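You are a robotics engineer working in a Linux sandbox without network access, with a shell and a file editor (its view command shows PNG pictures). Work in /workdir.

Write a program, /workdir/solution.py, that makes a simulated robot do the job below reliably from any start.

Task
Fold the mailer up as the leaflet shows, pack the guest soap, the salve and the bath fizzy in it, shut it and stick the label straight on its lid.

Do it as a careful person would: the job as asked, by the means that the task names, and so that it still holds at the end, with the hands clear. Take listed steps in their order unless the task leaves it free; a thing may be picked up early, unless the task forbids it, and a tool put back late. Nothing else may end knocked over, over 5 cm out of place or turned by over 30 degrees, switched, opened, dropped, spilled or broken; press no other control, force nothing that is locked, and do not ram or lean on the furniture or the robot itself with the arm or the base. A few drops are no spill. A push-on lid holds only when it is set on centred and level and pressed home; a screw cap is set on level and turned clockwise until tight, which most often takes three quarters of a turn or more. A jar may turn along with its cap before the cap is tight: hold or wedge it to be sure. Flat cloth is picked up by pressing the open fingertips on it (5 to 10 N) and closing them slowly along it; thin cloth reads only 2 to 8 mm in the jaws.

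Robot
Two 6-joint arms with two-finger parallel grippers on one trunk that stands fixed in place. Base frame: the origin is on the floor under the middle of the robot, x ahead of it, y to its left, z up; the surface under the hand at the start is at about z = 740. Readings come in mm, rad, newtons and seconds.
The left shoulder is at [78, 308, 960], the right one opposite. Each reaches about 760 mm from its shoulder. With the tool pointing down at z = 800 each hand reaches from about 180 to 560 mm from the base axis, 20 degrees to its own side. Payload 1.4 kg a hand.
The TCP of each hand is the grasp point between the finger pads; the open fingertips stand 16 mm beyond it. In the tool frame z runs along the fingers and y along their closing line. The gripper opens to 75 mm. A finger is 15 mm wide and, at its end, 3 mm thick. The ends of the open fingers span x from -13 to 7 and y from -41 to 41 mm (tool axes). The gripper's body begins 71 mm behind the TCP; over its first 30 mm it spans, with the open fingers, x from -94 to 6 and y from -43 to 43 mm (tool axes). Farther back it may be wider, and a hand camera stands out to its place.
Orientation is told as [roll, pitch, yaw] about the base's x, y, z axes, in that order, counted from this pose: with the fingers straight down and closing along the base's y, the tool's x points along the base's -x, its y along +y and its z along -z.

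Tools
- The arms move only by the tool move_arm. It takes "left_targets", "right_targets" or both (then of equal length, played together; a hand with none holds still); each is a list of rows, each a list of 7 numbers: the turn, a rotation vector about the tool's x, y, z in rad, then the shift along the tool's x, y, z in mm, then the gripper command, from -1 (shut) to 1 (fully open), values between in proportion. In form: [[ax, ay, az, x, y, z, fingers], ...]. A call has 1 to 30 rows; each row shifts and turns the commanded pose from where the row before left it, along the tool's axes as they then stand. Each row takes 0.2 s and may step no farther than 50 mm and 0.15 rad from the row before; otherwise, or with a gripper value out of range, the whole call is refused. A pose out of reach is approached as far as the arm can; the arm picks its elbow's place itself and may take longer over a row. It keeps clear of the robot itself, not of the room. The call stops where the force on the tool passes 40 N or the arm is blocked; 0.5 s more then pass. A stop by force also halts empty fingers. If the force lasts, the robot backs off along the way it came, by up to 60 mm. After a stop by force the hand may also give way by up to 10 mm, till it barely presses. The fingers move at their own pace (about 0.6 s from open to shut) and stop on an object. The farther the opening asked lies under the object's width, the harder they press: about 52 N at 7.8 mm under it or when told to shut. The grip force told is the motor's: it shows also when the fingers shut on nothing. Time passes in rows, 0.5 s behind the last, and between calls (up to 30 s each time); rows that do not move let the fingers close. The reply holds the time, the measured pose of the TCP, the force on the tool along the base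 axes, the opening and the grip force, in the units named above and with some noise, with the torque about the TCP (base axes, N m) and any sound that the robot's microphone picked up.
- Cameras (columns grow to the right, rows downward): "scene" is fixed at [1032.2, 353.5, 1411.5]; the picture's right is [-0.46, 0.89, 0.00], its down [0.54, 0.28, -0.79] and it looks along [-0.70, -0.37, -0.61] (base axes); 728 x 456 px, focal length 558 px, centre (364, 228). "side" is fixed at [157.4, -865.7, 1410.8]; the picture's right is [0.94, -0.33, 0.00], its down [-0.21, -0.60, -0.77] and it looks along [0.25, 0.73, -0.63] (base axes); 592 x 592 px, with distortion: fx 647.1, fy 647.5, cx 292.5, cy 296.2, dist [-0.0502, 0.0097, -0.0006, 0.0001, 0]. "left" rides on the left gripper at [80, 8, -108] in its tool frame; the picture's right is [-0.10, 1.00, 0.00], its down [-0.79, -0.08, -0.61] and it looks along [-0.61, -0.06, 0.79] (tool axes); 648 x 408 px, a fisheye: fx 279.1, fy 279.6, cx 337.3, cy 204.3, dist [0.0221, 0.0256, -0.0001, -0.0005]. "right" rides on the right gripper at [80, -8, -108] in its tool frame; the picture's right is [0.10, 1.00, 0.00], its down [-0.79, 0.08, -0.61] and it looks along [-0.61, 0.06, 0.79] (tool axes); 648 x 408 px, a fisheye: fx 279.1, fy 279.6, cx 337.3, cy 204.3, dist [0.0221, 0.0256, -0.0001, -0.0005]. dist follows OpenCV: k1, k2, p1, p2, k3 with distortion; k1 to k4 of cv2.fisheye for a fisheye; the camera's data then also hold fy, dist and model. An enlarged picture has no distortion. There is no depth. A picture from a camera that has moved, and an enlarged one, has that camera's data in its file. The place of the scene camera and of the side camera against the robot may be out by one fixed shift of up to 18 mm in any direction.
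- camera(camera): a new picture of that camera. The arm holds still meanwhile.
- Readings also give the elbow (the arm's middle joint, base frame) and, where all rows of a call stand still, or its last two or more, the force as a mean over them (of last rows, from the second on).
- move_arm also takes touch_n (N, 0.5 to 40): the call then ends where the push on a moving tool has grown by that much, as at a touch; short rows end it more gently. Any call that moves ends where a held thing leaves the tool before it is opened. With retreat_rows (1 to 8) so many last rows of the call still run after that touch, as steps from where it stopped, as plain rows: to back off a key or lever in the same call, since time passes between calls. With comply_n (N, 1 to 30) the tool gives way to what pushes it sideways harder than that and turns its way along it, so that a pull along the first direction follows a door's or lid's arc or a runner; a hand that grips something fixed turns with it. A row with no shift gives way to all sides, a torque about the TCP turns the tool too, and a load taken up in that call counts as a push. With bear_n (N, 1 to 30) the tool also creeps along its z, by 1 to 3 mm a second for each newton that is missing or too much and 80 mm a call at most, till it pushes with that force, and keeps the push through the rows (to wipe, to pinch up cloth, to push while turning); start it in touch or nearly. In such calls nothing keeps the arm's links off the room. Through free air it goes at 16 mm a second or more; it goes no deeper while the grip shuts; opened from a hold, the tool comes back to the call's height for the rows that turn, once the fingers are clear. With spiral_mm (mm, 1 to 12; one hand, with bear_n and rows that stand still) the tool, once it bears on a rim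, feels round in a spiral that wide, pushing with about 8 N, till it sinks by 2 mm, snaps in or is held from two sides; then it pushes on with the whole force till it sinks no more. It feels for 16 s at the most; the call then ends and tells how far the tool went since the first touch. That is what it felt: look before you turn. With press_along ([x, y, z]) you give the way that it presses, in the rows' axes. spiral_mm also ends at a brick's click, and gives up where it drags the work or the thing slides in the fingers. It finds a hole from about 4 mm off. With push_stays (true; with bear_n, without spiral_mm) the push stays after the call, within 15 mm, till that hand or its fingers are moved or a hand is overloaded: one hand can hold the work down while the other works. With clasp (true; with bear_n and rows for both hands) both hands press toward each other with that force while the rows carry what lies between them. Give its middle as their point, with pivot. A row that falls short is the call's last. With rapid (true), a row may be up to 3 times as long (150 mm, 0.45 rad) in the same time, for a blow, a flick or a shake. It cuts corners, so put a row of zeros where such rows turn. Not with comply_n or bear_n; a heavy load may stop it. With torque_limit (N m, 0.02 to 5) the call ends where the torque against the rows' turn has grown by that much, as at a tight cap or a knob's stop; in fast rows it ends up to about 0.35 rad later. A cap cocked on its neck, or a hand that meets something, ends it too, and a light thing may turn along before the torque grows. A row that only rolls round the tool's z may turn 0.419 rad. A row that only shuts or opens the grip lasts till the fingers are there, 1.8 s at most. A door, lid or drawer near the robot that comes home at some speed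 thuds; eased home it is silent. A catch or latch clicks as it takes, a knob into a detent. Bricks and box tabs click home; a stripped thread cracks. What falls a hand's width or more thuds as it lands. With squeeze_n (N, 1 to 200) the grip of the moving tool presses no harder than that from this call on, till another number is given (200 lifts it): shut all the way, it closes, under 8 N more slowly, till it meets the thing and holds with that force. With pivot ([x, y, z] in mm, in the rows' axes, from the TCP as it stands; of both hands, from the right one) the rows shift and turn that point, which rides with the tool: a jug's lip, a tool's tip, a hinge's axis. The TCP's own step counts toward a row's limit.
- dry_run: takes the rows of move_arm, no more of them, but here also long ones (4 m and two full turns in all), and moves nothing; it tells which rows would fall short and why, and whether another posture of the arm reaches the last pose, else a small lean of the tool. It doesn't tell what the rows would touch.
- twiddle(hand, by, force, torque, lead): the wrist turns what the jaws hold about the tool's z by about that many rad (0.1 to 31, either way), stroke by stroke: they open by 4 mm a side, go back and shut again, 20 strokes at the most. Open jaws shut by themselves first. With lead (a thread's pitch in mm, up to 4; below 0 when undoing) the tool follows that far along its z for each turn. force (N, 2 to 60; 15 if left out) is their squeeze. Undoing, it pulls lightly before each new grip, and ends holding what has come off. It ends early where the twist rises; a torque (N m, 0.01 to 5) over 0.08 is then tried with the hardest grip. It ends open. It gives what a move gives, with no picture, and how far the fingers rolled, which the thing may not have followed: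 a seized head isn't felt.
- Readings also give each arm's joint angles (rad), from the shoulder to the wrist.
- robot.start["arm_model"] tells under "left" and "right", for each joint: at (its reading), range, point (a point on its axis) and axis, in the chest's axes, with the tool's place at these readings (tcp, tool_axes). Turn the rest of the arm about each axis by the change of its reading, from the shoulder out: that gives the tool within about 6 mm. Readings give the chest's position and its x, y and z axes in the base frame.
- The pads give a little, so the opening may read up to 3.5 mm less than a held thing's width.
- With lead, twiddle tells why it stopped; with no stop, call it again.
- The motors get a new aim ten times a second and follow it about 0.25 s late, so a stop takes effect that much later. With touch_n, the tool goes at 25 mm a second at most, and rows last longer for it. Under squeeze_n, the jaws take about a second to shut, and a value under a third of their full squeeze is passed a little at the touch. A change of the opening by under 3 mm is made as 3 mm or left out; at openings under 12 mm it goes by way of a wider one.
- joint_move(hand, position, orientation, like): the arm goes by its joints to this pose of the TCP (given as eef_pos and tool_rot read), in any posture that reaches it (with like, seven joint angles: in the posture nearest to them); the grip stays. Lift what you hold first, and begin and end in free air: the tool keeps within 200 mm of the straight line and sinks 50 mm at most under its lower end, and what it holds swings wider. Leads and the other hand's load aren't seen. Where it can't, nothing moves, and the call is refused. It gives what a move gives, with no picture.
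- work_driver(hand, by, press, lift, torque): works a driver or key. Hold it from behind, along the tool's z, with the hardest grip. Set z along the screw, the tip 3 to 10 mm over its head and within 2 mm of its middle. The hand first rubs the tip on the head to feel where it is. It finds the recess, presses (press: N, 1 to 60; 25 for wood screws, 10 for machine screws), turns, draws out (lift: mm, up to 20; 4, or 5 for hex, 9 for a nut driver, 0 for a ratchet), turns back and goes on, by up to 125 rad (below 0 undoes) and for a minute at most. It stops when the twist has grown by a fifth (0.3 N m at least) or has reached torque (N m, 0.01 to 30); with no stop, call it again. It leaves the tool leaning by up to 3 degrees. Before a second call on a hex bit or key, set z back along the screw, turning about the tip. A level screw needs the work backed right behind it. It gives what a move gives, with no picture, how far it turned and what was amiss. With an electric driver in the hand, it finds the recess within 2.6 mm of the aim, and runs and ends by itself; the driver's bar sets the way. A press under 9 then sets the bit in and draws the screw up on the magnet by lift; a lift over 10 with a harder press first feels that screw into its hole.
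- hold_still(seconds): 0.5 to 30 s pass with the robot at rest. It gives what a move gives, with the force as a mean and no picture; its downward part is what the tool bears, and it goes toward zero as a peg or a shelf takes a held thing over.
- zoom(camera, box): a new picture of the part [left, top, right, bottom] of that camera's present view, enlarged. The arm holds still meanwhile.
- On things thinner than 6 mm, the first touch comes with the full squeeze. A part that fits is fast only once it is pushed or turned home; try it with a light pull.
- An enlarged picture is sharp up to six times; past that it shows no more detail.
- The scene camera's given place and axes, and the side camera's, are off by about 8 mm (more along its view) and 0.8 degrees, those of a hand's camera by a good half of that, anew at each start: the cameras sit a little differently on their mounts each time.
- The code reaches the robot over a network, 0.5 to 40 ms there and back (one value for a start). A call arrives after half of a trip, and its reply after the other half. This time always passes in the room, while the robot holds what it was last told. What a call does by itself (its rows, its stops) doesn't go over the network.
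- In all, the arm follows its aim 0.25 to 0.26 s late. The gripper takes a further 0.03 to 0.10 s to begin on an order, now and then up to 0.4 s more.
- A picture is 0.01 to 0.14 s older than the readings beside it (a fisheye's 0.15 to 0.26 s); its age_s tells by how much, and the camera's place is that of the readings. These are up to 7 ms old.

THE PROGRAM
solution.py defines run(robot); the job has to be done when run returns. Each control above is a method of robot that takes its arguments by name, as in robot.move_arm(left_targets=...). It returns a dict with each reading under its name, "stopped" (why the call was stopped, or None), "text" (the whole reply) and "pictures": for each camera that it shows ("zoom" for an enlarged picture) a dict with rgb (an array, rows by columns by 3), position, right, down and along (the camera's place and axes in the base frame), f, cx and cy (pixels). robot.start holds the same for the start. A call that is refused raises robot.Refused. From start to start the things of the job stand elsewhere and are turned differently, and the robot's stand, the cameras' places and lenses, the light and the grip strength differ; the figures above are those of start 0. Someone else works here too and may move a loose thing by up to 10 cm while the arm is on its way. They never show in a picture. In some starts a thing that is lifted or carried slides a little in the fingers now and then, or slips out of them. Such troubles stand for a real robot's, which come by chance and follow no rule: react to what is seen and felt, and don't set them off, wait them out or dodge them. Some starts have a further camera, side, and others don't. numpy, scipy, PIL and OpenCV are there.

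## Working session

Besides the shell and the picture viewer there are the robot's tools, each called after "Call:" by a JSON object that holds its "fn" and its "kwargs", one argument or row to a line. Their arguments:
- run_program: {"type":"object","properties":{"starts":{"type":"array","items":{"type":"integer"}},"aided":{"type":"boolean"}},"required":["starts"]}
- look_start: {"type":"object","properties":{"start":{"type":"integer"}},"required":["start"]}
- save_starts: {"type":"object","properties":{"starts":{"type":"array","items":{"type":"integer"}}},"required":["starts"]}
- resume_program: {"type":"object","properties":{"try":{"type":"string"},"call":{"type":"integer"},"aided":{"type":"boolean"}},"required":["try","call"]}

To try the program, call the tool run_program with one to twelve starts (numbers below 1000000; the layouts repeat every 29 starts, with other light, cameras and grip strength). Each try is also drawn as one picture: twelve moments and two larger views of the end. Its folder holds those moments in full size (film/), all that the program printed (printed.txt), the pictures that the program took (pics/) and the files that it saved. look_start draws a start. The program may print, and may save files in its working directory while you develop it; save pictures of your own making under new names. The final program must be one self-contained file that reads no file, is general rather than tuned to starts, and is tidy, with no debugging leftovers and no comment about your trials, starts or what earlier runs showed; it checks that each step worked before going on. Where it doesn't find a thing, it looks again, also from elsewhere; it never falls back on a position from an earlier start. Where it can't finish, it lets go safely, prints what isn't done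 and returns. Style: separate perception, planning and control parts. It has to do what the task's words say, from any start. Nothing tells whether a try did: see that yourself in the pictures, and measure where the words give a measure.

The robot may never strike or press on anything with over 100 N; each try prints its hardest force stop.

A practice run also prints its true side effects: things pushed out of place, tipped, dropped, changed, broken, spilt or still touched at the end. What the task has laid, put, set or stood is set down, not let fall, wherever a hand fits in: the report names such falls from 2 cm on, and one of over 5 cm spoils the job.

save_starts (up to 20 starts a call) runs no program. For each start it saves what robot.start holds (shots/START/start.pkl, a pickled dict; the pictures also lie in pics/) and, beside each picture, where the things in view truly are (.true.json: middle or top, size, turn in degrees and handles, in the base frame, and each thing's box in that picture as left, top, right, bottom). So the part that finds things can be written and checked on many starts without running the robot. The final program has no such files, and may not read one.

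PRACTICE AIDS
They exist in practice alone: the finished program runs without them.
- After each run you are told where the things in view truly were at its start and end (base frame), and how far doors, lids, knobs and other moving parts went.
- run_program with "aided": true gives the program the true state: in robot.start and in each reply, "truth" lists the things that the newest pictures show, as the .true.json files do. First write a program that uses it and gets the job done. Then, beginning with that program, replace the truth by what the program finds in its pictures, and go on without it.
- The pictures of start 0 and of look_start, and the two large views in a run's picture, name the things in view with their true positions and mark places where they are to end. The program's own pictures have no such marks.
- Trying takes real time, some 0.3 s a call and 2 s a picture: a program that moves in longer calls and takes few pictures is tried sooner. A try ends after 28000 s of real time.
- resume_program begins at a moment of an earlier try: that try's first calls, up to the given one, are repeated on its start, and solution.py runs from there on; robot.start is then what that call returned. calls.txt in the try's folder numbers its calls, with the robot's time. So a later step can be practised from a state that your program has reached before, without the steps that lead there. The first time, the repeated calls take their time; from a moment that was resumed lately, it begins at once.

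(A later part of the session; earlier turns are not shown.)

```bash
cd /workdir && cat > tmp/e.py <<'E'
from rep import *
cut('src/60_job.py','    def pack_good(self, name, x, pitches):','    def pack(self):','''    def pack_good(self, name, x, pitches):
        for _ in attempts(f"the {name} isn't packed", 5):
            pitch = self.pick(name, reachable_pitches(self.room, "left", self.box, x, pitches))
            with self.room.loaded("left", [(0, 0, -4, 30)]):
                if pitch is not None and self.set_down(x, pitch):
                    break
            self.locate_goods(list(self.goods))
        del self.goods[name], self.room.blocks[name]

''')
cut('src/60_job.py','    def explore(self):','    def place_blank','''    def locate_goods(self, names):
        def region(points):
            return self.room.within_bounds(points) & (np.linalg.norm((points - self.box[:3, 3])[..., :2], axis=-1) > 40)

        self.goods = self.search("left", lambda views: find_goods(views, names, region), names)
        self.room.blocks |= {name: (self.goods[name], 0, GOODS[name]) for name in names}

    def explore(self):
        self.locate_goods(GOODS)
        self.label = self.search("right", find_label, ["label"])["label"]
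        self.room.furnish(self.label, self.goods)

''')
rep('src/60_job.py','self.label = self.leaflet = None','self.label = None',
'self.leaflet = find_leaflet(views, self.box)','self.room.set_leaflet(find_leaflet(views, self.box))',
'''            for point in [np.mean([frame[:3, 3] for frame in found.values()], 0)] * bool(found) + [np.array(spot)]:
''','''            likely = [np.mean([frame[:3, 3] for frame in found.values()], 0)] if found else []
            for point in likely + [np.array(spot)]:
''',
'''            seen = fit_thing([self.look("right")], "label", self.label)
            if seen is not None and separation(seen, self.label)[0] < 12:
                self.go("right", placed(inverse(self.box) @ blend(self.label, seen, 0.5), take_label(take)))
                return lay
''','''            seen = sight_thing(self.look("right"), "label", self.label)
            if seen is not None and separation(seen, self.label)[0] < 15:
                self.go("right", placed(inverse(self.box) @ seen, take_label(take)))
                return lay
''',
'''            self.line_up("right", placed(LABEL_SPOT, lay_label(hold))[0])
''','''            with self.room.loaded("right", label_balls(hold)):
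                self.line_up("right", placed(LABEL_SPOT, lay_label(hold))[0])
''')
rep('src/47_pack.py','def plan_label(room','''def label_balls(hold):
    """Balls round the held label's free end, in the frame of the fingertips."""
    return [(*apply(hanging_label(hold), (x, 40, -4)), 10) for x in (-25, 0, 25)]


def plan_label(room''')
cut('src/32_things.py','def find_goods(views):','def find_label','''def sight_thing(view, name, guess):
    """The frame nearest to a guess that lies on a camera's line of sight to a thing; None if it doesn't show."""
    seen = fit_thing([view], name, guess)
    if seen is None:
        return None
    shift, ray = (seen - guess)[:3, 3], unit((seen - view.pose)[:3, 3])
    return pose(shift - (shift @ ray) * ray) @ guess


def find_goods(views, names, region):
    """The frames of those of these goods that the pictures show in a region, near each other."""
    def allowed(points):
        spans = [np.linalg.norm((points - frame[:3, 3])[..., :2], axis=-1) for frame in goods.values()]
        return np.all([region(points), *((span > 40) & (span < 300) for span in spans)], 0)

    goods = {}
    for name, colour, radius in (("bath fizzy", "green", 22), ("guest soap", "pink", 40), ("salve", "white", 20)):
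        if name in names:
            guess = find_shape(views, (colour, "wood"), lambda points: np.linalg.norm(points, axis=-1) - radius,
                               TRAY_FLOOR + 20, allowed=allowed) @ pose((0, 0, TRAY_FLOOR))
            frame = fit_thing(views, name, guess, (0, 45, 90, 135) if name == "guest soap" else (0,))
            if frame is not None:
                goods[name] = frame
    return goods


''')
cut('src/32_things.py','def find_label(views):','def find_table_edge','''def find_label(views):
    guess = find_shape(views, ("white", "grey black"), lambda points: box_distance(points, 0, (30, 45)), LABEL_HEIGHT,
                       range(-150, -29, 10), lambda points: box_distance(points[..., :2], (465, -425), (265, 225)) < 0)
    frame = fit_thing(views, "label", guess @ pose((0, 0, LABEL_HEIGHT)))
    return {} if frame is None else {"label": frame}


''')
rep('src/32_things.py','''                      yaws=range(-110, -69, 2), allowed=lambda x, y: (x > far - 20) & (np.abs(y - blank[1, 3]) < 250))[0]''',
'''                      0, range(-110, -69, 2), lambda points: box_distance(points[..., :2], middle, (300, 250)) < 0)''',
'''    far = apply(blank, PANELS["tuck"].samples)[:, 0].max()
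''','''    middle = (apply(blank, PANELS["tuck"].samples)[:, 0].max() + 280, blank[1, 3])
''',
'''        return silhouette.score(body(change))
''','''        return silhouette.score(body(change)) if np.hypot(*change[:2]) < 30 else -np.inf
''')
rep('src/30_view.py','allowed=lambda x, y: True):','allowed=lambda points: True):',
'"""Where, roughly, a level shape lies that has this signed distance function, and how well it shows (up to 1)."""','"""Where, roughly, a level shape lies that has this signed distance function."""',
'allowed(grid[..., 0], grid[..., 1])','allowed(grid)','''            best = (on_table(*grid[cell][:2], yaw), scores[cell])
    return best
''','''            best = (on_table(*grid[cell][:2], yaw), scores[cell])
    return best[0]
''','yaws=range(-180, 180, 3))[0]','yaws=range(-180, 180, 3))')
cut('src/42_room.py','    def furnish(self','    def set_feeder','''    def set_leaflet(self, foot):
        self.blocks["leaflet"] = (foot @ turn_about((0, 0, 0), RIGHTWARD, -20), (0, 200, 0), (900, 200, 400))

    def set_limit(self, y):
        self.blocks["beyond"] = (on_table(0, y + 500, 0), 0, (2000, 500, 2000))

    def furnish(self, label, goods):
        """The label lies on its feeder, and the goods on a tray beyond which the arms don't go."""
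        soap, salve, fizzy = (goods[name][:2, 3] for name in GOODS)
        tray = on_table(*(0.4 * soap + 0.3 * salve + 0.3 * fizzy), np.degrees(np.arctan2(*(soap - fizzy)[::-1])) - 106)
        del self.blocks["unexplored"]
        self.blocks["tray"] = (tray, 0, (85, 110, 15))
        self.set_limit(max(410, *apply(tray, [(*corner, 0) for corner in rectangle(85, 110)])[:, 1] + 20))
        self.set_feeder(label)

''')
cut('src/42_room.py','    def clearance(self, points):','    def in_the_way','''    def clearance(self, points, *names):
        """How far points are from the nearest block, or from the nearest of these."""
        return np.min([box_distance((points - frame[:3, 3]) @ frame[:3, :3], middle, half)
                       for frame, middle, half in map(self.blocks.get, names or self.blocks)], 0)

    def within_bounds(self, points):
        """Whether points lie over the part of the table on which the left hand works."""
        return (self.clearance(points, "leaflet", "beyond") > 20) & (points[..., 0] > self.table_edge) & (points[..., 1] > -150)

    @contextlib.contextmanager
    def loaded(self, hand, balls):
        """Meanwhile a hand carries what these balls, in the frame of its fingertips, cover."""
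        self.loads[hand] = balls
        try:
            yield
        finally:
            self.loads[hand] = []

''')
rep('src/42_room.py','''        self.table_edge = 0.0
''','''        self.set_limit(560)
        self.table_edge = 0.0
        self.loads = {hand: [] for hand in HANDS}
''','def arm_balls(hand, angles, opening=None, bare=0.0):','def arm_balls(hand, angles, opening=None, bare=0.0, load=()):',
'    balls = balls[balls[:, 2] < -bare]\n','    balls = np.vstack([balls[balls[:, 2] < -bare], *load])\n',
'''            balls = arm_balls(hand, angles, opening)
            return min(self.free''','''            balls = arm_balls(hand, angles, opening, load=self.loads[hand])
            return min(self.free''')
rep('vw.py',"r.furnish(l['label']@pose((0,0,75)),G,l['leaflet']);","r.set_leaflet(l['leaflet']); r.blocks|={n:(G[n],0,GOODS[n]) for n in G}; r.furnish(l['label']@pose((0,0,75)),G);")
E
./py tmp/e.py; cat tmp/c3.py; cat > tmp/t6.py <<'E'
from vw import *
job=ck('runs/089_start12/ck_stick_label.pkl'); V=load('runs/089_start12','fetch_label'); v=V[0]
job.box=v.box; job.label=on_table(422,-358,-58)@pose((0,0,75)); job.room.set_feeder(job.label); hold=(36,30,180)
job.room.loads={'right':label_balls(hold)}
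a=job.label@take_label((24,30,180))[-1].pose; b=job.box@placed(LABEL_SPOT,lay_label(hold))[0].pose
t0=time.time()
for t in [a]+job.room.route('right',a,b,0,job.obstacles('right')):
    P=apply(inverse(job.box)@t@hanging_label(hold),LABEL[0]); print(apply(inverse(job.box),t[:3,3]).round(),P.mean(0).round(),P[:,2].min().round())
print(time.time()-t0)
E
./py tmp/t6.py
```

```text
from vw import *
def views(s,run='074'):
    V=load(f'runs/{run}_start{s}'); st=pickle.load(open(f'shots/{s}/start.pkl','rb'))
    T={c:white_balance(View(p)) for c,p in st['pictures'].items()}
    for v in V: v.cam='left' if 'hover' in v.tag else v.tag.split()[-1]; v.rgb=v.rgb*T[v.cam]
    return V
L=pickle.load(open('tmp/layouts.pkl','rb'))
def err(f,true,G,sym=180):
    if f is None: return None
    d=place_of(f)-place_of(G@true); d[2]=(d[2]+sym/2)%sym-sym/2; return d.round(1).tolist()[:3 if sym>1 else 2]
if __name__=='__main__':
  ims=[]
  for s in (0,2,7,9,17,18):
    V=views(s); G=V[5].box@inverse(L[s]['box']); H=[v for v in V if v.cam in HANDS and 'survey' in v.tag]
    TG={n:on_table(*p[:2],y) for n,(p,y) in L[s]['goods'].items()}
    for tag,W in(('rest',H[:2]),('over',[v for v in V if v.tag[:4]=='over'])):
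        t=time.time(); g=find_goods([v for v in W if v.cam=='left']); l=find_label([v for v in W if v.cam=='right'])
        print(s,tag,[err(g.get(n),TG[n],G,180 if 'soap' in n else 1) for n in GOODS],err(l,L[s]['label'],G),round(time.time()-t,1))
    print('  hover',[err(fit_thing([v for v in V if v.tag=='hover '+n],n,G@TG[n]@pose((5,5,5))),TG[n],G,180 if 'soap' in n else 1) for n in GOODS])
    lf=find_leaflet(H,V[5].box); print('  leaflet',place_of(lf))
    g=table_grid(2.5); acc=0; w=1e-9
    for v in H:
        p=v.pixels(g); c=sample(v.rgb,p); k=(v.shows(p)*(c[...,1]>55)/np.linalg.norm(g-v.pose[:3,3],axis=-1)**3)[...,None]*1e6; acc=acc+k*c; w=w+k
    im=np.ascontiguousarray(acc/w); P=(apply(lf,[(-210,0,0),(210,0,0)])[:,1::-1]+(750,0))/2.5; cv2.line(im,*[tuple(map(int,p)) for p in P],(255,0,0),1); ims.append(im[::-1,::-1])
  montage(ims,3,600)
[388. -33. 156.] [367.  -9. 145.] 131.0
[367. -10. 158.] [346.  13. 144.] 127.0
[344.  14. 163.] [324.  36. 147.] 127.0
[319.  39. 171.] [299.  61. 155.] 133.0
[285.  48. 159.] [266.  69. 140.] 114.0
[251.  57. 149.] [233.  77. 128.] 99.0
[216.  65. 142.] [200.  85. 121.] 90.0
[181.  71. 141.] [166.  93. 119.] 87.0
[144.  75. 144.] [131.  98. 122.] 91.0
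[108.  76. 153.] [ 96. 100. 132.] 103.0
[ 72.  72. 167.] [ 61.  97. 148.] 122.0
[ 49.  59. 170.] [ 38.  85. 152.] 127.0
[ 38.  40. 160.] [ 29.  67. 141.] 117.0
[ 32.  19. 151.] [ 23.  46. 134.] 110.0
[ 28.  -3. 146.] [ 21.  25. 129.] 106.0
0.08772635459899902
```

```bash
cd /workdir && cat >> exp/dev.py <<'E'
_feel=Job.feel_floor
def feel_floor(job,*a): r=_feel(job,*a); say('    floor',round(r,1)); return r
Job.feel_floor=feel_floor
spy('sight_thing',lambda r,v,n,g:None if r is None else fmt((inverse(g)@r)[:3,3],1)); spy('find_table_edge',lambda r,*a:round(r))
E
python build.py exp/all.py
```

```text
(no output)
```

Call:
{"fn": "run_program", "kwargs": {
  "starts": [18,19,29,31,32,33,36,40,41,43,44,45],
  "aided": true
}}

```text
start 18: the program ran to its end; ended at 863 s after 580 calls; force stops 0; side effects: none; picture: runs/091_start18/film.png
truly, at the start (base frame, mm): mailer middle [493.0, -88.0, 741.0], turned -122.0 degrees; guest soap middle [539.0, 281.0, 757.0], turned 161.0 degrees; mailer inside top [496.0, -90.0, 743.0], turned -122.0 degrees; salve middle [596.0, 334.0, 756.0], turned 153.0 degrees; bath fizzy middle [553.0, 402.0, 756.0], turned -22.0 degrees; label middle [501.0, -384.0, 815.0], turned -114.0 degrees; body wash bottle middle [299.0, 668.0, 1155.0], turned 3.0 degrees; body lotion bottle middle [182.0, 661.0, 842.0], turned 1.0 degrees; body lotion bottle middle [299.0, 666.0, 842.0], turned 0.0 degrees; body wash bottle middle [418.0, 668.0, 1155.0], turned -3.0 degrees; body wash bottle middle [358.0, 713.0, 1155.0], turned -1.0 degrees; body lotion bottle middle [417.0, 664.0, 842.0], turned 1.0 degrees; body lotion bottle middle [359.0, 706.0, 842.0], turned 7.0 degrees; body lotion bottle middle [124.0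, 706.0, 842.0], turned 5.0 degrees; mailer right inner wall middle [390.0, -249.0, 741.0], turned to 0.0 degrees (shut 90.0, open 0.0); label feeder middle [536.0, -399.0, 777.0], turned -114.0 degrees
truly, at the end (base frame, mm): mailer middle [381.0, -12.0, 741.0], turned -91.0 degrees; label middle [388.0, -38.0, 799.0], turned -91.0 degrees; mailer right wall top middle [380.0, -107.0, 800.0], turned to 80.7 degrees (shut 90.0, open 0.0); mailer right front ear middle [348.0, -107.0, 770.0], turned to 89.5 degrees (shut 90.0, open 0.0); mailer left wall top middle [382.0, 83.0, 800.0], turned to 80.3 degrees (shut 90.0, open 0.0); mailer right outer wall middle [380.0, -111.0, 771.0], turned to 89.6 degrees (shut 90.0, open 0.0); mailer right inner wall middle [380.0, -103.0, 772.0], turned to 98.5 degrees (shut 90.0, open 0.0); mailer right lid wing middle [380.0, -99.0, 776.0], turned to 90.7 degrees (shut 90.0, open 0.0); mailer left front ear middle [350.0, 83.0, 770.0], turned to 89.5 degrees (shut 90.0, open 0.0); mailer left outer wall middle [382.0, 86.0, 771.0], turned to 89.6 degrees (shut 90.0, open 0.0); mailer left inner wall middle [382.0, 79.0, 772.0], turned to 98.9 degrees (shut 90.0, open 0.0); mailer left lid wing middle [382.0, 75.0, 776.0], turned to 89.0 degrees (shut 90.0, open 0.0); label feeder middle [536.0, -399.0, 777.0], turned -114.0 degrees; gift order tray middle [560.0, 332.0, 747.0], turned 158.0 degrees; mailer lid middle [381.0, -12.0, 797.0], turned to 91.1 degrees (shut 90.0, open 0.0); mailer front wall middle [324.0, -11.0, 770.0], turned to 89.1 degrees (shut 90.0, open 0.0)
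truly, parts that move: mailer right inner wall turns from 90 (shut) to 0 (open) degrees: 0 at the start, -0.9 to 103 on the way, 98.5 at the end; mailer right wall top turns from 90 (shut) to 0 (open) degrees: 0 at the start, -1.4 to 95.5 on the way, 80.7 at the end; mailer right outer wall turns from 90 (shut) to 0 (open) degrees: -0 at the start, -5 to 90.3 on the way, 89.6 at the end; mailer right front ear turns from 90 (shut) to 0 (open) degrees: -0 at the start, -0 to 153.5 on the way, 89.5 at the end; mailer right back ear turns from 90 (shut) to 0 (open) degrees: 0 at the start, 0 to 132.1 on the way, 89.5 at the end; mailer right lid wing turns from 90 (shut) to 0 (open) degrees: 0 at the start, -4.9 to 160.7 on the way, 90.7 at the end; mailer front wall turns from 90 (shut) to 0 (open) degrees: 0 at the start, 0 to 97.5 on the way, 89.1 at the end; mailer left front ear turns from 90 (shut) to 0 (open) degrees: -0 at the start, -0 to 142.4 on the way, 89.5 at the end

start 19: the program ran to its end; ended at 876 s after 608 calls; force stops 0; side effects: none; picture: runs/091_start19/film.png
truly, at the start (base frame, mm): mailer middle [291.0, -41.0, 741.0], turned -114.0 degrees; guest soap middle [469.0, 232.0, 757.0], turned 118.0 degrees; mailer inside top [295.0, -42.0, 743.0], turned -114.0 degrees; salve middle [546.0, 232.0, 756.0], turned 110.0 degrees; bath fizzy middle [560.0, 312.0, 756.0], turned -65.0 degrees; label middle [415.0, -429.0, 815.0], turned -118.0 degrees; body lotion bottle middle [267.0, 614.0, 842.0], turned 1.0 degrees; mailer right back ear middle [319.0, -184.0, 741.0], turned to 0.0 degrees (shut 90.0, open 0.0); mailer back wall middle [370.0, -76.0, 741.0], turned to -0.0 degrees (shut 90.0, open 0.0);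 mailer right outer wall middle [239.0, -157.0, 741.0], turned to -0.0 degrees (shut 90.0, open 0.0); body lotion bottle middle [149.0, 616.0, 842.0], turned 0.0 degrees; mailer right wall top middle [226.0, -186.0, 741.0], turned to 0.0 degrees (shut 90.0, open 0.0); body lotion bottle middle [384.0, 611.0, 842.0], turned -2.0 degrees; body lotion bottle middle [210.0, 656.0, 842.0], turned 7.0 degrees; mailer right lid wing middle [402.0, -209.0, 741.0], turned to 0.0 degrees (shut 90.0, open 0.0); body lotion bottle middle [327.0, 656.0, 842.0], turned 4.0 degrees
truly, at the end (base frame, mm): mailer middle [389.0, -26.0, 741.0], turned -89.0 degrees; label middle [423.0, -45.0, 800.0], turned -71.0 degrees; mailer right wall top middle [390.0, -121.0, 800.0], turned to 81.0 degrees (shut 90.0, open 0.0); label feeder middle [449.0, -447.0, 777.0], turned -118.0 degrees; mailer right outer wall middle [390.0, -124.0, 771.0], turned to 89.6 degrees (shut 90.0, open 0.0); mailer right inner wall middle [390.0, -117.0, 772.0], turned to 98.2 degrees (shut 90.0, open 0.0); mailer right lid wing middle [390.0, -112.0, 776.0], turned to 91.3 degrees (shut 90.0, open 0.0); mailer left wall top middle [388.0, 70.0, 800.0], turned to 80.8 degrees (shut 90.0, open 0.0); mailer left front ear middle [356.0, 69.0, 770.0], turned to 89.5 degrees (shut 90.0, open 0.0); mailer left outer wall middle [388.0, 73.0, 771.0], turned to 89.6 degrees (shut 90.0, open 0.0); gift order tray middle [519.0, 263.0, 747.0], turned 113.0 degrees; mailer left inner wall middle [388.0, 66.0, 772.0], turned to 98.4 degrees (shut 90.0, open 0.0); mailer left lid wing middle [389.0, 62.0, 776.0], turned to 89.6 degrees (shut 90.0, open 0.0); body lotion bottle middle [267.0, 614.0, 842.0], turned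 1.0 degrees; mailer lid middle [390.0, -26.0, 797.0], turned to 91.1 degrees (shut 90.0, open 0.0); body wash bottle middle [268.0, 618.0, 1155.0], turned -3.0 degrees
truly, parts that move: mailer right back ear turns from 90 (shut) to 0 (open) degrees: 0 at the start, 0 to 134.4 on the way, 89.5 at the end; mailer back wall turns from 90 (shut) to 0 (open) degrees: -0 at the start, -0 to 91.3 on the way, 91.2 at the end; mailer right outer wall turns from 90 (shut) to 0 (open) degrees: -0 at the start, -5.6 to 90.4 on the way, 89.6 at the end; mailer right wall top turns from 90 (shut) to 0 (open) degrees: 0 at the start, -1.7 to 99.2 on the way, 81 at the end; mailer right lid wing turns from 90 (shut) to 0 (open) degrees: 0 at the start, -3.3 to 167 on the way, 91.3 at the end; mailer right inner wall turns from 90 (shut) to 0 (open) degrees: 0 at the start, -1.1 to 109.5 on the way, 98.2 at the end; mailer left inner wall turns from 90 (shut) to 0 (open) degrees: 0 at the start, -0.9 to 110.4 on the way, 98.4 at the end; mailer left front ear turns from 90 (shut) to 0 (open) degrees: -0 at the start, -0 to 140.2 on the way, 89.5 at the end

start 29: the program ran to its end; ended at 851 s after 592 calls; force stops 0; side effects: wj label is still touched; picture: runs/091_start29/film.png
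truly, at the start (base frame, mm): mailer middle [312.0, -195.0, 741.0], turned -70.0 degrees; guest soap middle [507.0, 251.0, 757.0], turned 5.0 degrees; mailer inside top [316.0, -193.0, 743.0], turned -70.0 degrees; salve middle [477.0, 180.0, 756.0], turned -3.0 degrees; bath fizzy middle [545.0, 135.0, 756.0], turned -178.0 degrees; label middle [348.0, -520.0, 815.0], turned -123.0 degrees; body lotion bottle middle [267.0, 564.0, 842.0], turned 1.0 degrees; body lotion bottle middle [384.0, 561.0, 842.0], turned -2.0 degrees; body lotion bottle middle [327.0, 606.0, 842.0], turned 4.0 degrees; body lotion bottle middle [149.0, 566.0, 842.0], turned 0.0 degrees; body wash bottle middle [268.0, 568.0, 1155.0], turned -3.0 degrees; body lotion bottle middle [210.0, 606.0, 842.0], turned 7.0 degrees; body wash bottle middle [385.0, 572.0, 1155.0], turned 0.0 degrees; mailer front wall middle [232.0, -223.0, 741.0], turned to 0.0 degrees (shut 90.0, open 0.0); body wash bottle middle [326.0, 613.0, 1155.0], turned 7.0 degrees; body wash bottle middle [149.0, 567.0, 1155.0], turned 3.0 degrees
truly, at the end (base frame, mm): mailer middle [385.0, -40.0, 741.0], turned -88.0 degrees; label middle [384.0, -66.0, 801.0], turned -88.0 degrees; mailer lid middle [386.0, -40.0, 797.0], turned to 91.1 degrees (shut 90.0, open 0.0); mailer back wall middle [441.0, -38.0, 771.0], turned to 91.3 degrees (shut 90.0, open 0.0); mailer right lid wing middle [389.0, -127.0, 776.0], turned to 90.6 degrees (shut 90.0, open 0.0); mailer right wall top middle [389.0, -135.0, 800.0], turned to 83.1 degrees (shut 90.0, open 0.0); mailer tuck flap middle [332.0, -42.0, 769.0], turned to 88.5 degrees (shut 90.0, open 0.0); mailer front wall middle [328.0, -42.0, 770.0], turned to 89.1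 degrees (shut 90.0, open 0.0); mailer right inner wall middle [389.0, -131.0, 772.0], turned to 96.1 degrees (shut 90.0, open 0.0); mailer right back ear middle [420.0, -134.0, 769.0], turned to 89.5 degrees (shut 90.0, open 0.0); mailer right outer wall middle [389.0, -139.0, 771.0], turned to 89.6 degrees (shut 90.0, open 0.0); mailer left lid wing middle [382.0, 47.0, 776.0], turned to 89.0 degrees (shut 90.0, open 0.0); mailer left wall top middle [382.0, 55.0, 800.0], turned to 80.4 degrees (shut 90.0, open 0.0); mailer left inner wall middle [382.0, 51.0, 772.0], turned to 98.8 degrees (shut 90.0, open 0.0); mailer right front ear middle [357.0, -136.0, 770.0], turned to 89.5 degrees (shut 90.0, open 0.0); mailer left outer wall middle [382.0, 58.0, 771.0], turned to 89.6 degrees (shut 90.0, open 0.0)
truly, parts that move: mailer front wall turns from 90 (shut) to 0 (open) degrees: 0 at the start, 0 to 97.9 on the way, 89.1 at the end; mailer right front ear turns from 90 (shut) to 0 (open) degrees: -0 at the start, -0 to 152.3 on the way, 89.5 at the end; mailer right outer wall turns from 90 (shut) to 0 (open) degrees: -0 at the start, -5.4 to 90.4 on the way, 89.6 at the end; mailer right wall top turns from 90 (shut) to 0 (open) degrees: 0 at the start, -1.7 to 96.6 on the way, 83.1 at the end; mailer right inner wall turns from 90 (shut) to 0 (open) degrees: 0 at the start, -1.2 to 108.8 on the way, 96.1 at the end; mailer right back ear turns from 90 (shut) to 0 (open) degrees: 0 at the start, 0 to 130.5 on the way, 89.5 at the end; mailer back wall turns from 90 (shut) to 0 (open) degrees: -0 at the start, -0 to 91.3 on the way, 91.3 at the end; mailer left outer wall turns from 90 (shut) to 0 (open) degrees: -0 at the start, -3.3 to 90.4 on the way, 89.6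 at the end

start 31: the program ran to its end; ended at 422 s after 276 calls; force stops 1, the hardest at 45 N; side effects: wj mailer is still touched; wj mailer left front ear is still touched; wj mailer left back ear is still touched; wj mailer right roll is still touched; picture: runs/091_start31/film.png
truly, at the start (base frame, mm): mailer middle [387.0, -167.0, 741.0], turned -59.0 degrees; guest soap middle [347.0, 208.0, 757.0], turned 61.0 degrees; mailer inside top [390.0, -165.0, 743.0], turned -59.0 degrees; salve middle [388.0, 142.0, 756.0], turned 53.0 degrees; bath fizzy middle [463.0, 173.0, 756.0], turned -122.0 degrees; label middle [478.0, -509.0, 815.0], turned -128.0 degrees; mailer left inner wall middle [287.0, -3.0, 741.0], turned to 0.0 degrees (shut 90.0, open 0.0); gift order tray middle [393.0, 178.0, 747.0], turned 58.0 degrees; mailer left wall top middle [303.0, -30.0, 741.0], turned to 0.0 degrees (shut 90.0, open 0.0); mailer left back ear middle [396.0, -21.0, 741.0], turned to 0.0 degrees (shut 90.0, open 0.0); mailer left outer wall middle [320.0, -58.0, 741.0], turned to -0.0 degrees (shut 90.0, open 0.0); mailer left lid wing middle [476.0, 14.0, 741.0], turned to 0.0 degrees (shut 90.0, open 0.0); mailer front wall middle [314.0, -211.0, 741.0], turned to 0.0 degrees (shut 90.0, open 0.0); mailer left front ear middle [252.0, -108.0, 741.0], turned to -0.0 degrees (shut 90.0, open 0.0); mailer back wall middle [460.0, -122.0, 741.0], turned to -0.0 degrees (shut 90.0, open 0.0); mailer right front ear middle [377.0, -313.0, 741.0], turned to -0.0 degrees (shut 90.0, open 0.0)
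truly, at the end (base frame, mm): mailer middle [367.0, -155.0, 742.0], turned -92.0 degrees; guest soap middle [348.0, 209.0, 757.0], turned 62.0 degrees; mailer inside top [370.0, -155.0, 743.0], turned -92.0 degrees; salve middle [390.0, 144.0, 756.0], turned 54.0 degrees; bath fizzy middle [465.0, 176.0, 756.0], turned -121.0 degrees; label middle [478.0, -509.0, 815.0], turned -128.0 degrees; mailer left front ear middle [338.0, -60.0, 770.0], turned to 92.9 degrees (shut 90.0, open 0.0); mailer right wall top middle [362.0, -252.0, 803.0], turned to 9.3 degrees (shut 90.0, open 0.0); mailer left outer wall middle [372.0, -28.0, 742.0], turned to 0.7 degrees (shut 90.0, open 0.0); mailer left back ear middle [403.0, -63.0, 770.0], turned to 93.0 degrees (shut 90.0, open 0.0); mailer right inner wall middle [362.0, -251.0, 835.0], turned to -8.5 degrees (shut 90.0, open 0.0); mailer right outer wall middle [362.0, -253.0, 771.0], turned to 90.6 degrees (shut 90.0, open 0.0); mailer right front ear middle [330.0, -246.0, 770.0], turned to 95.8 degrees (shut 90.0, open 0.0); mailer left wall top middle [373.0, 5.0, 742.0], turned to 0.1 degrees (shut 90.0, open 0.0); mailer right back ear middle [396.0, -249.0, 770.0], turned to 94.8 degrees (shut 90.0, open 0.0); mailer right lid wing middle [411.0, -246.0, 858.0], turned to 84.1 degrees (shut 90.0, open 0.0)
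truly, parts that move: mailer left inner wall turns from 90 (shut) to 0 (open) degrees: 0 at the start, 0 to 0.2 on the way, 0.2 at the end; mailer left wall top turns from 90 (shut) to 0 (open) degrees: 0 at the start, 0 to 0.1 on the way, 0.1 at the end; mailer left back ear turns from 90 (shut) to 0 (open) degrees: 0 at the start, -0.6 to 124 on the way, 93 at the end; mailer left outer wall turns from 90 (shut) to 0 (open) degrees: -0 at the start, -0 to 8.9 on the way, 0.7 at the end; mailer left lid wing turns from 90 (shut) to 0 (open) degrees: 0 at the start, 0 to 0.1 on the way, 0.1 at the end; mailer front wall turns from 90 (shut) to 0 (open) degrees: 0 at the start, 0 to 96.6 on the way, 88.5 at the end; mailer left front ear turns from 90 (shut) to 0 (open) degrees: -0 at the start, -0 to 141.7 on the way, 92.9 at the end; mailer back wall turns from 90 (shut) to 0 (open) degrees: -0 at the start, -0 to 87.7 on the way, 87.3 at the end

start 32: the program ran to its end; ended at 391 s after 267 calls; force stops 0; side effects: wj mailer right front ear is still touched; wj mailer left front ear is still touched; wj mailer left back ear is still touched; picture: runs/091_start32/film.png
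truly, at the start (base frame, mm): mailer middle [417.0, -44.0, 741.0], turned -102.0 degrees; guest soap middle [525.0, 282.0, 757.0], turned 115.0 degrees; mailer inside top [420.0, -45.0, 743.0], turned -102.0 degrees; salve middle [602.0, 278.0, 756.0], turned 107.0 degrees; bath fizzy middle [620.0, 357.0, 756.0], turned -68.0 degrees; label middle [502.0, -438.0, 815.0], turned -72.0 degrees; mailer right front ear middle [310.0, -144.0, 741.0], turned to -0.0 degrees (shut 90.0, open 0.0); body lotion bottle middle [249.0, 666.0, 842.0], turned 0.0 degrees; mailer front wall middle [333.0, -27.0, 741.0], turned to 0.0 degrees (shut 90.0, open 0.0); mailer right outer wall middle [391.0, -169.0, 741.0], turned to -0.0 degrees (shut 90.0, open 0.0); mailer right wall top middle [384.0, -201.0, 741.0], turned to 0.0 degrees (shut 90.0, open 0.0); mailer right inner wall middle [378.0, -232.0, 741.0], turned to 0.0 degrees (shut 90.0, open 0.0); body lotion bottle middle [132.0, 661.0, 842.0], turned 1.0 degrees; body lotion bottle middle [367.0, 664.0, 842.0], turned 1.0 degrees; body wash bottle middle [249.0, 667.0, 1155.0], turned 3.0 degrees; body lotion bottle middle [310.0, 706.0, 842.0], turned 7.0 degrees
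truly, at the end (base frame, mm): mailer middle [376.0, -50.0, 744.0], turned -90.0 degrees; guest soap middle [525.0, 282.0, 757.0], turned 115.0 degrees; mailer inside top [380.0, -50.0, 746.0], turned -90.0 degrees; salve middle [602.0, 278.0, 756.0], turned 107.0 degrees; bath fizzy middle [620.0, 357.0, 756.0], turned -68.0 degrees; label middle [502.0, -438.0, 815.0], turned -72.0 degrees; mailer right front ear middle [345.0, -146.0, 774.0], turned to 88.8 degrees (shut 90.0, open 0.0); mailer left front ear middle [344.0, 44.0, 773.0], turned to 90.4 degrees (shut 90.0, open 0.0); mailer left outer wall middle [375.0, 77.0, 744.0], turned to 0.9 degrees (shut 90.0, open 0.0); mailer left back ear middle [408.0, 44.0, 770.0], turned to 90.6 degrees (shut 90.0, open 0.0); mailer right outer wall middle [377.0, -175.0, 758.0], turned to 25.5 degrees (shut 90.0, open 0.0); mailer right back ear middle [409.0, -148.0, 772.0], turned to 82.5 degrees (shut 90.0, open 0.0); mailer right wall top middle [377.0, -204.0, 772.0], turned to 6.1 degrees (shut 90.0, open 0.0); mailer left wall top middle [375.0, 109.0, 744.0], turned to 0.1 degrees (shut 90.0, open 0.0); mailer right inner wall middle [378.0, -229.0, 792.0], turned to 8.0 degrees (shut 90.0, open 0.0); mailer left inner wall middle [375.0, 141.0, 745.0], turned to 0.1 degrees (shut 90.0, open 0.0)
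truly, parts that move: mailer right front ear turns from 90 (shut) to 0 (open) degrees: -0 at the start, -0 to 152.3 on the way, 88.8 at the end; mailer front wall turns from 90 (shut) to 0 (open) degrees: 0 at the start, 0 to 97.5 on the way, 88.6 at the end; mailer right outer wall turns from 90 (shut) to 0 (open) degrees: -0 at the start, -6.9 to 55.9 on the way, 25.5 at the end; mailer right wall top turns from 90 (shut) to 0 (open) degrees: 0 at the start, -2.3 to 18.6 on the way, 6.1 at the end; mailer right inner wall turns from 90 (shut) to 0 (open) degrees: 0 at the start, -1.6 to 23.5 on the way, 8 at the end; mailer right back ear turns from 90 (shut) to 0 (open) degrees: 0 at the start, 0 to 138.4 on the way, 82.5 at the end; mailer left front ear turns from 90 (shut) to 0 (open) degrees: -0 at the start, -0 to 149.2 on the way, 90.4 at the end; mailer left inner wall turns from 90 (shut) to 0 (open) degrees: 0 at the start, 0 to 0.1 on the way, 0.1 at the end

start 33: the program ran to its end; ended at 822 s after 559 calls; force stops 0; side effects: none; picture: runs/091_start33/film.png
truly, at the start (base frame, mm): mailer middle [323.0, -90.0, 741.0], turned -118.0 degrees; guest soap middle [416.0, 209.0, 757.0], turned 154.0 degrees; mailer inside top [326.0, -92.0, 743.0], turned -118.0 degrees; salve middle [478.0, 255.0, 756.0], turned 146.0 degrees; bath fizzy middle [443.0, 328.0, 756.0], turned -29.0 degrees; label middle [447.0, -443.0, 815.0], turned -106.0 degrees; mailer back wall middle [398.0, -130.0, 741.0], turned to -0.0 degrees (shut 90.0, open 0.0); mailer front wall middle [248.0, -50.0, 741.0], turned to 0.0 degrees (shut 90.0, open 0.0); mailer left inner wall middle [413.0, 79.0, 741.0], turned to 0.0 degrees (shut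 90.0, open 0.0); mailer right outer wall middle [262.0, -202.0, 741.0], turned to -0.0 degrees (shut 90.0, open 0.0); gift order tray middle [442.0, 257.0, 747.0], turned 151.0 degrees; mailer left front ear middle [305.0, 55.0, 741.0], turned to -0.0 degrees (shut 90.0, open 0.0); mailer left wall top middle [398.0, 51.0, 741.0], turned to 0.0 degrees (shut 90.0, open 0.0); mailer left outer wall middle [383.0, 22.0, 741.0], turned to -0.0 degrees (shut 90.0, open 0.0); mailer right back ear middle [340.0, -235.0, 741.0], turned to 0.0 degrees (shut 90.0, open 0.0); mailer right front ear middle [192.0, -156.0, 741.0], turned to -0.0 degrees (shut 90.0, open 0.0)
truly, at the end (base frame, mm): mailer middle [383.0, 11.0, 741.0], turned -92.0 degrees; label middle [381.0, -9.0, 799.0], turned -91.0 degrees; gift order tray middle [442.0, 257.0, 747.0], turned 151.0 degrees; mailer left wall top middle [387.0, 106.0, 800.0], turned to 81.5 degrees (shut 90.0, open 0.0); mailer left front ear middle [355.0, 107.0, 770.0], turned to 89.5 degrees (shut 90.0, open 0.0); mailer left outer wall middle [387.0, 109.0, 771.0], turned to 89.6 degrees (shut 90.0, open 0.0); mailer left inner wall middle [386.0, 102.0, 772.0], turned to 97.7 degrees (shut 90.0, open 0.0); mailer left lid wing middle [386.0, 98.0, 776.0], turned to 89.6 degrees (shut 90.0, open 0.0); body lotion bottle middle [317.0, 564.0, 842.0], turned 1.0 degrees; mailer right wall top middle [379.0, -85.0, 800.0], turned to 80.1 degrees (shut 90.0, open 0.0); body wash bottle middle [318.0, 568.0, 1155.0], turned -3.0 degrees; label feeder middle [483.0, -454.0, 777.0], turned -106.0 degrees; body lotion bottle middle [199.0, 566.0, 842.0], turned 0.0 degrees; mailer right outer wall middle [379.0, -88.0, 771.0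], turned to 89.6 degrees (shut 90.0, open 0.0); body wash bottle middle [199.0, 567.0, 1155.0], turned 3.0 degrees; mailer right inner wall middle [379.0, -81.0, 772.0], turned to 99.1 degrees (shut 90.0, open 0.0)
truly, parts that move: mailer back wall turns from 90 (shut) to 0 (open) degrees: -0 at the start, -0 to 91.3 on the way, 91.3 at the end; mailer front wall turns from 90 (shut) to 0 (open) degrees: 0 at the start, 0 to 96.8 on the way, 89.1 at the end; mailer left inner wall turns from 90 (shut) to 0 (open) degrees: 0 at the start, -1.7 to 109.3 on the way, 97.7 at the end; mailer right outer wall turns from 90 (shut) to 0 (open) degrees: -0 at the start, -5.2 to 90.4 on the way, 89.6 at the end; mailer left front ear turns from 90 (shut) to 0 (open) degrees: -0 at the start, -0 to 143.6 on the way, 89.5 at the end; mailer left wall top turns from 90 (shut) to 0 (open) degrees: 0 at the start, -2.4 to 99 on the way, 81.5 at the end; mailer left outer wall turns from 90 (shut) to 0 (open) degrees: -0 at the start, -7.4 to 90.4 on the way, 89.6 at the end; mailer right back ear turns from 90 (shut) to 0 (open) degrees: 0 at the start, 0 to 138.4 on the way, 89.5 at the end

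start 36: the program ran to its end; ended at 288 s after 224 calls; force stops 0; side effects: none; picture: runs/091_start36/film.png
truly, at the start (base frame, mm): mailer middle [421.0, -42.0, 741.0], turned -95.0 degrees; guest soap middle [693.0, 312.0, 757.0], turned -30.0 degrees; mailer inside top [425.0, -43.0, 743.0], turned -95.0 degrees; salve middle [627.0, 271.0, 756.0], turned -38.0 degrees; bath fizzy middle [657.0, 196.0, 756.0], turned 147.0 degrees; label middle [602.0, -473.0, 815.0], turned -65.0 degrees; mailer right front ear middle [328.0, -155.0, 741.0], turned to -0.0 degrees (shut 90.0, open 0.0); mailer right outer wall middle [411.0, -170.0, 741.0], turned to -0.0 degrees (shut 90.0, open 0.0); mailer front wall middle [337.0, -36.0, 741.0], turned to 0.0 degrees (shut 90.0, open 0.0); mailer right wall top middle [409.0, -202.0, 741.0], turned to 0.0 degrees (shut 90.0, open 0.0); mailer right inner wall middle [406.0, -234.0, 741.0], turned to 0.0 degrees (shut 90.0, open 0.0); mailer left inner wall middle [437.0, 149.0, 741.0], turned to 0.0 degrees (shut 90.0, open 0.0); mailer left front ear middle [347.0, 84.0, 741.0], turned to -0.0 degrees (shut 90.0, open 0.0); mailer left wall top middle [434.0, 117.0, 741.0], turned to 0.0 degrees (shut 90.0, open 0.0); mailer right back ear middle [496.0, -169.0, 741.0], turned to 0.0 degrees (shut 90.0, open 0.0); mailer left outer wall middle [432.0, 85.0, 741.0], turned to -0.0 degrees (shut 90.0, open 0.0)
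truly, at the end (base frame, mm): mailer middle [296.0, -33.0, 742.0], turned -108.0 degrees; mailer inside top [300.0, -34.0, 743.0], turned -108.0 degrees; salve middle [627.0, 271.0, 756.0], turned -38.0 degrees; bath fizzy middle [657.0, 196.0, 756.0], turned 147.0 degrees; label middle [602.0, -473.0, 815.0], turned -65.0 degrees; mailer left inner wall middle [354.0, 150.0, 742.0], turned to 0.1 degrees (shut 90.0, open 0.0); mailer left wall top middle [344.0, 119.0, 742.0], turned to -0.0 degrees (shut 90.0, open 0.0); mailer left outer wall middle [335.0, 88.0, 742.0], turned to 0.0 degrees (shut 90.0, open 0.0); mailer right back ear middle [341.0, -173.0, 742.0], turned to 0.2 degrees (shut 90.0, open 0.0); mailer right lid wing middle [426.0, -188.0, 742.0], turned to 0.0 degrees (shut 90.0, open 0.0); mailer left back ear middle [413.0, 56.0, 742.0], turned to 0.3 degrees (shut 90.0, open 0.0); mailer left front ear middle [252.0, 106.0, 741.0], turned to -0.0 degrees (shut 90.0, open 0.0); mailer right wall top middle [248.0, -186.0, 741.0], turned to -1.6 degrees (shut 90.0, open 0.0); mailer right inner wall middle [239.0, -216.0, 740.0], turned to -1.6 degrees (shut 90.0, open 0.0); mailer right outer wall middle [258.0, -155.0, 741.0], turned to -0.1 degrees (shut 90.0, open 0.0); mailer back wall middle [378.0, -59.0, 742.0], turned to -0.1 degrees (shut 90.0, open 0.0)
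truly, parts that move: mailer right front ear turns from 90 (shut) to 0 (open) degrees: -0 at the start, -0.1 to -0 on the way, -0.1 at the end; mailer right outer wall turns from 90 (shut) to 0 (open) degrees: -0 at the start, -1.3 to -0 on the way, -0.1 at the end; mailer front wall turns from 90 (shut) to 0 (open) degrees: 0 at the start, 0 to 0 on the way, 0 at the end; mailer right wall top turns from 90 (shut) to 0 (open) degrees: 0 at the start, -1.7 to 0 on the way, -1.6 at the end; mailer right inner wall turns from 90 (shut) to 0 (open) degrees: 0 at the start, -1.6 to 0.3 on the way, -1.6 at the end; mailer left inner wall turns from 90 (shut) to 0 (open) degrees: 0 at the start, 0 to 0.1 on the way, 0.1 at the end; mailer left front ear turns from 90 (shut) to 0 (open) degrees: -0 at the start, -0 to -0 on the way, -0 at the end; mailer left wall top turns from 90 (shut) to 0 (open) degrees: 0 at the start, -0.1 to 0.1 on the way, -0 at the end

start 40: the program ran to its end; ended at 844 s after 594 calls; force stops 0; side effects: none; picture: runs/091_start40/film.png
truly, at the start (base frame, mm): mailer middle [260.0, -120.0, 741.0], turned -80.0 degrees; guest soap middle [545.0, 230.0, 757.0], turned -123.0 degrees; mailer inside top [264.0, -120.0, 743.0], turned -80.0 degrees; salve middle [508.0, 298.0, 756.0], turned -131.0 degrees; bath fizzy middle [431.0, 272.0, 756.0], turned 54.0 degrees; label middle [358.0, -508.0, 815.0], turned -59.0 degrees; mailer left back ear middle [323.0, 12.0, 741.0], turned to 0.0 degrees (shut 90.0, open 0.0); mailer left inner wall middle [228.0, 69.0, 741.0], turned to 0.0 degrees (shut 90.0, open 0.0); mailer left wall top middle [234.0, 37.0, 741.0], turned to 0.0 degrees (shut 90.0, open 0.0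); mailer left outer wall middle [239.0, 5.0, 741.0], turned to -0.0 degrees (shut 90.0, open 0.0); mailer left lid wing middle [410.0, 15.0, 741.0], turned to 0.0 degrees (shut 90.0, open 0.0); mailer back wall middle [345.0, -106.0, 741.0], turned to -0.0 degrees (shut 90.0, open 0.0); mailer right outer wall middle [281.0, -246.0, 741.0], turned to -0.0 degrees (shut 90.0, open 0.0); mailer right back ear middle [363.0, -224.0, 741.0], turned to 0.0 degrees (shut 90.0, open 0.0); mailer right wall top middle [287.0, -278.0, 741.0], turned to 0.0 degrees (shut 90.0, open 0.0); mailer front wall middle [176.0, -135.0, 741.0], turned to 0.0 degrees (shut 90.0, open 0.0)
truly, at the end (base frame, mm): mailer middle [410.0, 5.0, 741.0], turned -80.0 degrees; label middle [414.0, -14.0, 799.0], turned -79.0 degrees; label feeder middle [391.0, -489.0, 777.0], turned -59.0 degrees; mailer left wall top middle [393.0, 99.0, 800.0], turned to 80.3 degrees (shut 90.0, open 0.0); mailer left outer wall middle [393.0, 102.0, 771.0], turned to 89.6 degrees (shut 90.0, open 0.0); mailer right wall top middle [426.0, -89.0, 800.0], turned to 81.0 degrees (shut 90.0, open 0.0); mailer left inner wall middle [394.0, 95.0, 772.0], turned to 98.9 degrees (shut 90.0, open 0.0); mailer left lid wing middle [395.0, 91.0, 776.0], turned to 89.0 degrees (shut 90.0, open 0.0); gift order tray middle [500.0, 263.0, 747.0], turned -126.0 degrees; mailer right outer wall middle [427.0, -92.0, 771.0], turned to 89.6 degrees (shut 90.0, open 0.0); mailer right inner wall middle [425.0, -85.0, 772.0], turned to 98.2 degrees (shut 90.0, open 0.0); mailer right lid wing middle [425.0, -80.0, 776.0], turned to 91.1 degrees (shut 90.0, open 0.0); mailer right back ear middle [457.0, -83.0, 769.0],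 turned to 89.5 degrees (shut 90.0, open 0.0); body lotion bottle middle [267.0, 614.0, 842.0], turned 1.0 degrees; body lotion bottle middle [384.0, 611.0, 842.0], turned -2.0 degrees; body wash bottle middle [385.0, 622.0, 1155.0], turned 0.0 degrees
truly, parts that move: mailer left back ear turns from 90 (shut) to 0 (open) degrees: 0 at the start, -0.4 to 128.2 on the way, 89.5 at the end; mailer left inner wall turns from 90 (shut) to 0 (open) degrees: 0 at the start, -1.1 to 109 on the way, 98.9 at the end; mailer left wall top turns from 90 (shut) to 0 (open) degrees: 0 at the start, -1.7 to 99.1 on the way, 80.3 at the end; mailer left outer wall turns from 90 (shut) to 0 (open) degrees: -0 at the start, -5.8 to 90.4 on the way, 89.6 at the end; mailer left lid wing turns from 90 (shut) to 0 (open) degrees: 0 at the start, 0 to 162 on the way, 89 at the end; mailer back wall turns from 90 (shut) to 0 (open) degrees: -0 at the start, -0 to 91.3 on the way, 91 at the end; mailer right outer wall turns from 90 (shut) to 0 (open) degrees: -0 at the start, -5.3 to 90.4 on the way, 89.6 at the end; mailer right back ear turns from 90 (shut) to 0 (open) degrees: 0 at the start, 0 to 136.7 on the way, 89.5 at the end

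start 41: the program ran to its end; ended at 415 s after 283 calls; force stops 0; side effects: wj mailer left front ear is still touched; wj mailer left back ear is still touched; wj mailer right side is still touched; wj mailer right inner is still touched; picture: runs/091_start41/film.png
truly, at the start (base frame, mm): mailer middle [384.0, -6.0, 741.0], turned -85.0 degrees; guest soap middle [316.0, 333.0, 757.0], turned 109.0 degrees; mailer inside top [388.0, -5.0, 743.0], turned -85.0 degrees; salve middle [393.0, 321.0, 756.0], turned 101.0 degrees; bath fizzy middle [419.0, 397.0, 756.0], turned -74.0 degrees; label middle [420.0, -360.0, 815.0], turned -58.0 degrees; mailer front wall middle [299.0, -13.0, 741.0], turned to 0.0 degrees (shut 90.0, open 0.0); mailer right front ear middle [310.0, -132.0, 741.0], turned to -0.0 degrees (shut 90.0, open 0.0); mailer left front ear middle [289.0, 106.0, 741.0], turned to -0.0 degrees (shut 90.0, open 0.0); mailer right outer wall middle [395.0, -133.0, 741.0], turned to -0.0 degrees (shut 90.0, open 0.0); mailer right wall top middle [398.0, -165.0, 741.0], turned to 0.0 degrees (shut 90.0, open 0.0); mailer left inner wall middle [367.0, 185.0, 741.0], turned to 0.0 degrees (shut 90.0, open 0.0); mailer left outer wall middle [373.0, 121.0, 741.0], turned to -0.0 degrees (shut 90.0, open 0.0); gift order tray middle [369.0, 348.0, 747.0], turned 106.0 degrees; mailer left wall top middle [370.0, 154.0, 741.0], turned to 0.0 degrees (shut 90.0, open 0.0); mailer back wall middle [469.0, 2.0, 741.0], turned to -0.0 degrees (shut 90.0, open 0.0)
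truly, at the end (base frame, mm): mailer middle [483.0, 32.0, 742.0], turned -83.0 degrees; guest soap middle [316.0, 333.0, 757.0], turned 109.0 degrees; mailer inside top [487.0, 32.0, 743.0], turned -83.0 degrees; salve middle [393.0, 321.0, 756.0], turned 101.0 degrees; bath fizzy middle [419.0, 397.0, 756.0], turned -74.0 degrees; label middle [420.0, -360.0, 815.0], turned -58.0 degrees; mailer right front ear middle [463.0, -66.0, 770.0], turned to 89.4 degrees (shut 90.0, open 0.0); mailer right inner wall middle [494.0, -55.0, 774.0], turned to 94.6 degrees (shut 90.0, open 0.0); mailer right outer wall middle [495.0, -66.0, 771.0], turned to 89.1 degrees (shut 90.0, open 0.0); mailer left front ear middle [440.0, 122.0, 770.0], turned to 90.4 degrees (shut 90.0, open 0.0); mailer right wall top middle [495.0, -63.0, 801.0], turned to 76.1 degrees (shut 90.0, open 0.0); mailer left back ear middle [505.0, 130.0, 770.0], turned to 90.3 degrees (shut 90.0, open 0.0); mailer left outer wall middle [468.0, 158.0, 742.0], turned to 0.9 degrees (shut 90.0, open 0.0); mailer right back ear middle [527.0, -59.0, 771.0], turned to 89.4 degrees (shut 90.0, open 0.0); mailer left wall top middle [464.0, 190.0, 742.0], turned to 0.4 degrees (shut 90.0, open 0.0); mailer left inner wall middle [461.0, 222.0, 743.0], turned to 0.1 degrees (shut 90.0, open 0.0)
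truly, parts that move: mailer front wall turns from 90 (shut) to 0 (open) degrees: 0 at the start, 0 to 97.5 on the way, 89.2 at the end; mailer right front ear turns from 90 (shut) to 0 (open) degrees: -0 at the start, -0 to 157.7 on the way, 89.4 at the end; mailer left front ear turns from 90 (shut) to 0 (open) degrees: -0 at the start, -0 to 141.9 on the way, 90.4 at the end; mailer right outer wall turns from 90 (shut) to 0 (open) degrees: -0 at the start, -3.3 to 90.3 on the way, 89.1 at the end; mailer right wall top turns from 90 (shut) to 0 (open) degrees: 0 at the start, -1 to 99.3 on the way, 76.1 at the end; mailer left inner wall turns from 90 (shut) to 0 (open) degrees: 0 at the start, 0 to 0.1 on the way, 0.1 at the end; mailer left outer wall turns from 90 (shut) to 0 (open) degrees: -0 at the start, -0 to 8.4 on the way, 0.9 at the end; mailer left wall top turns from 90 (shut) to 0 (open) degrees: 0 at the start, -0.1 to 0.4 on the way, 0.4 at the end

start 43: the program ran to its end; ended at 803 s after 548 calls; force stops 0; side effects: none; picture: runs/091_start43/film.png
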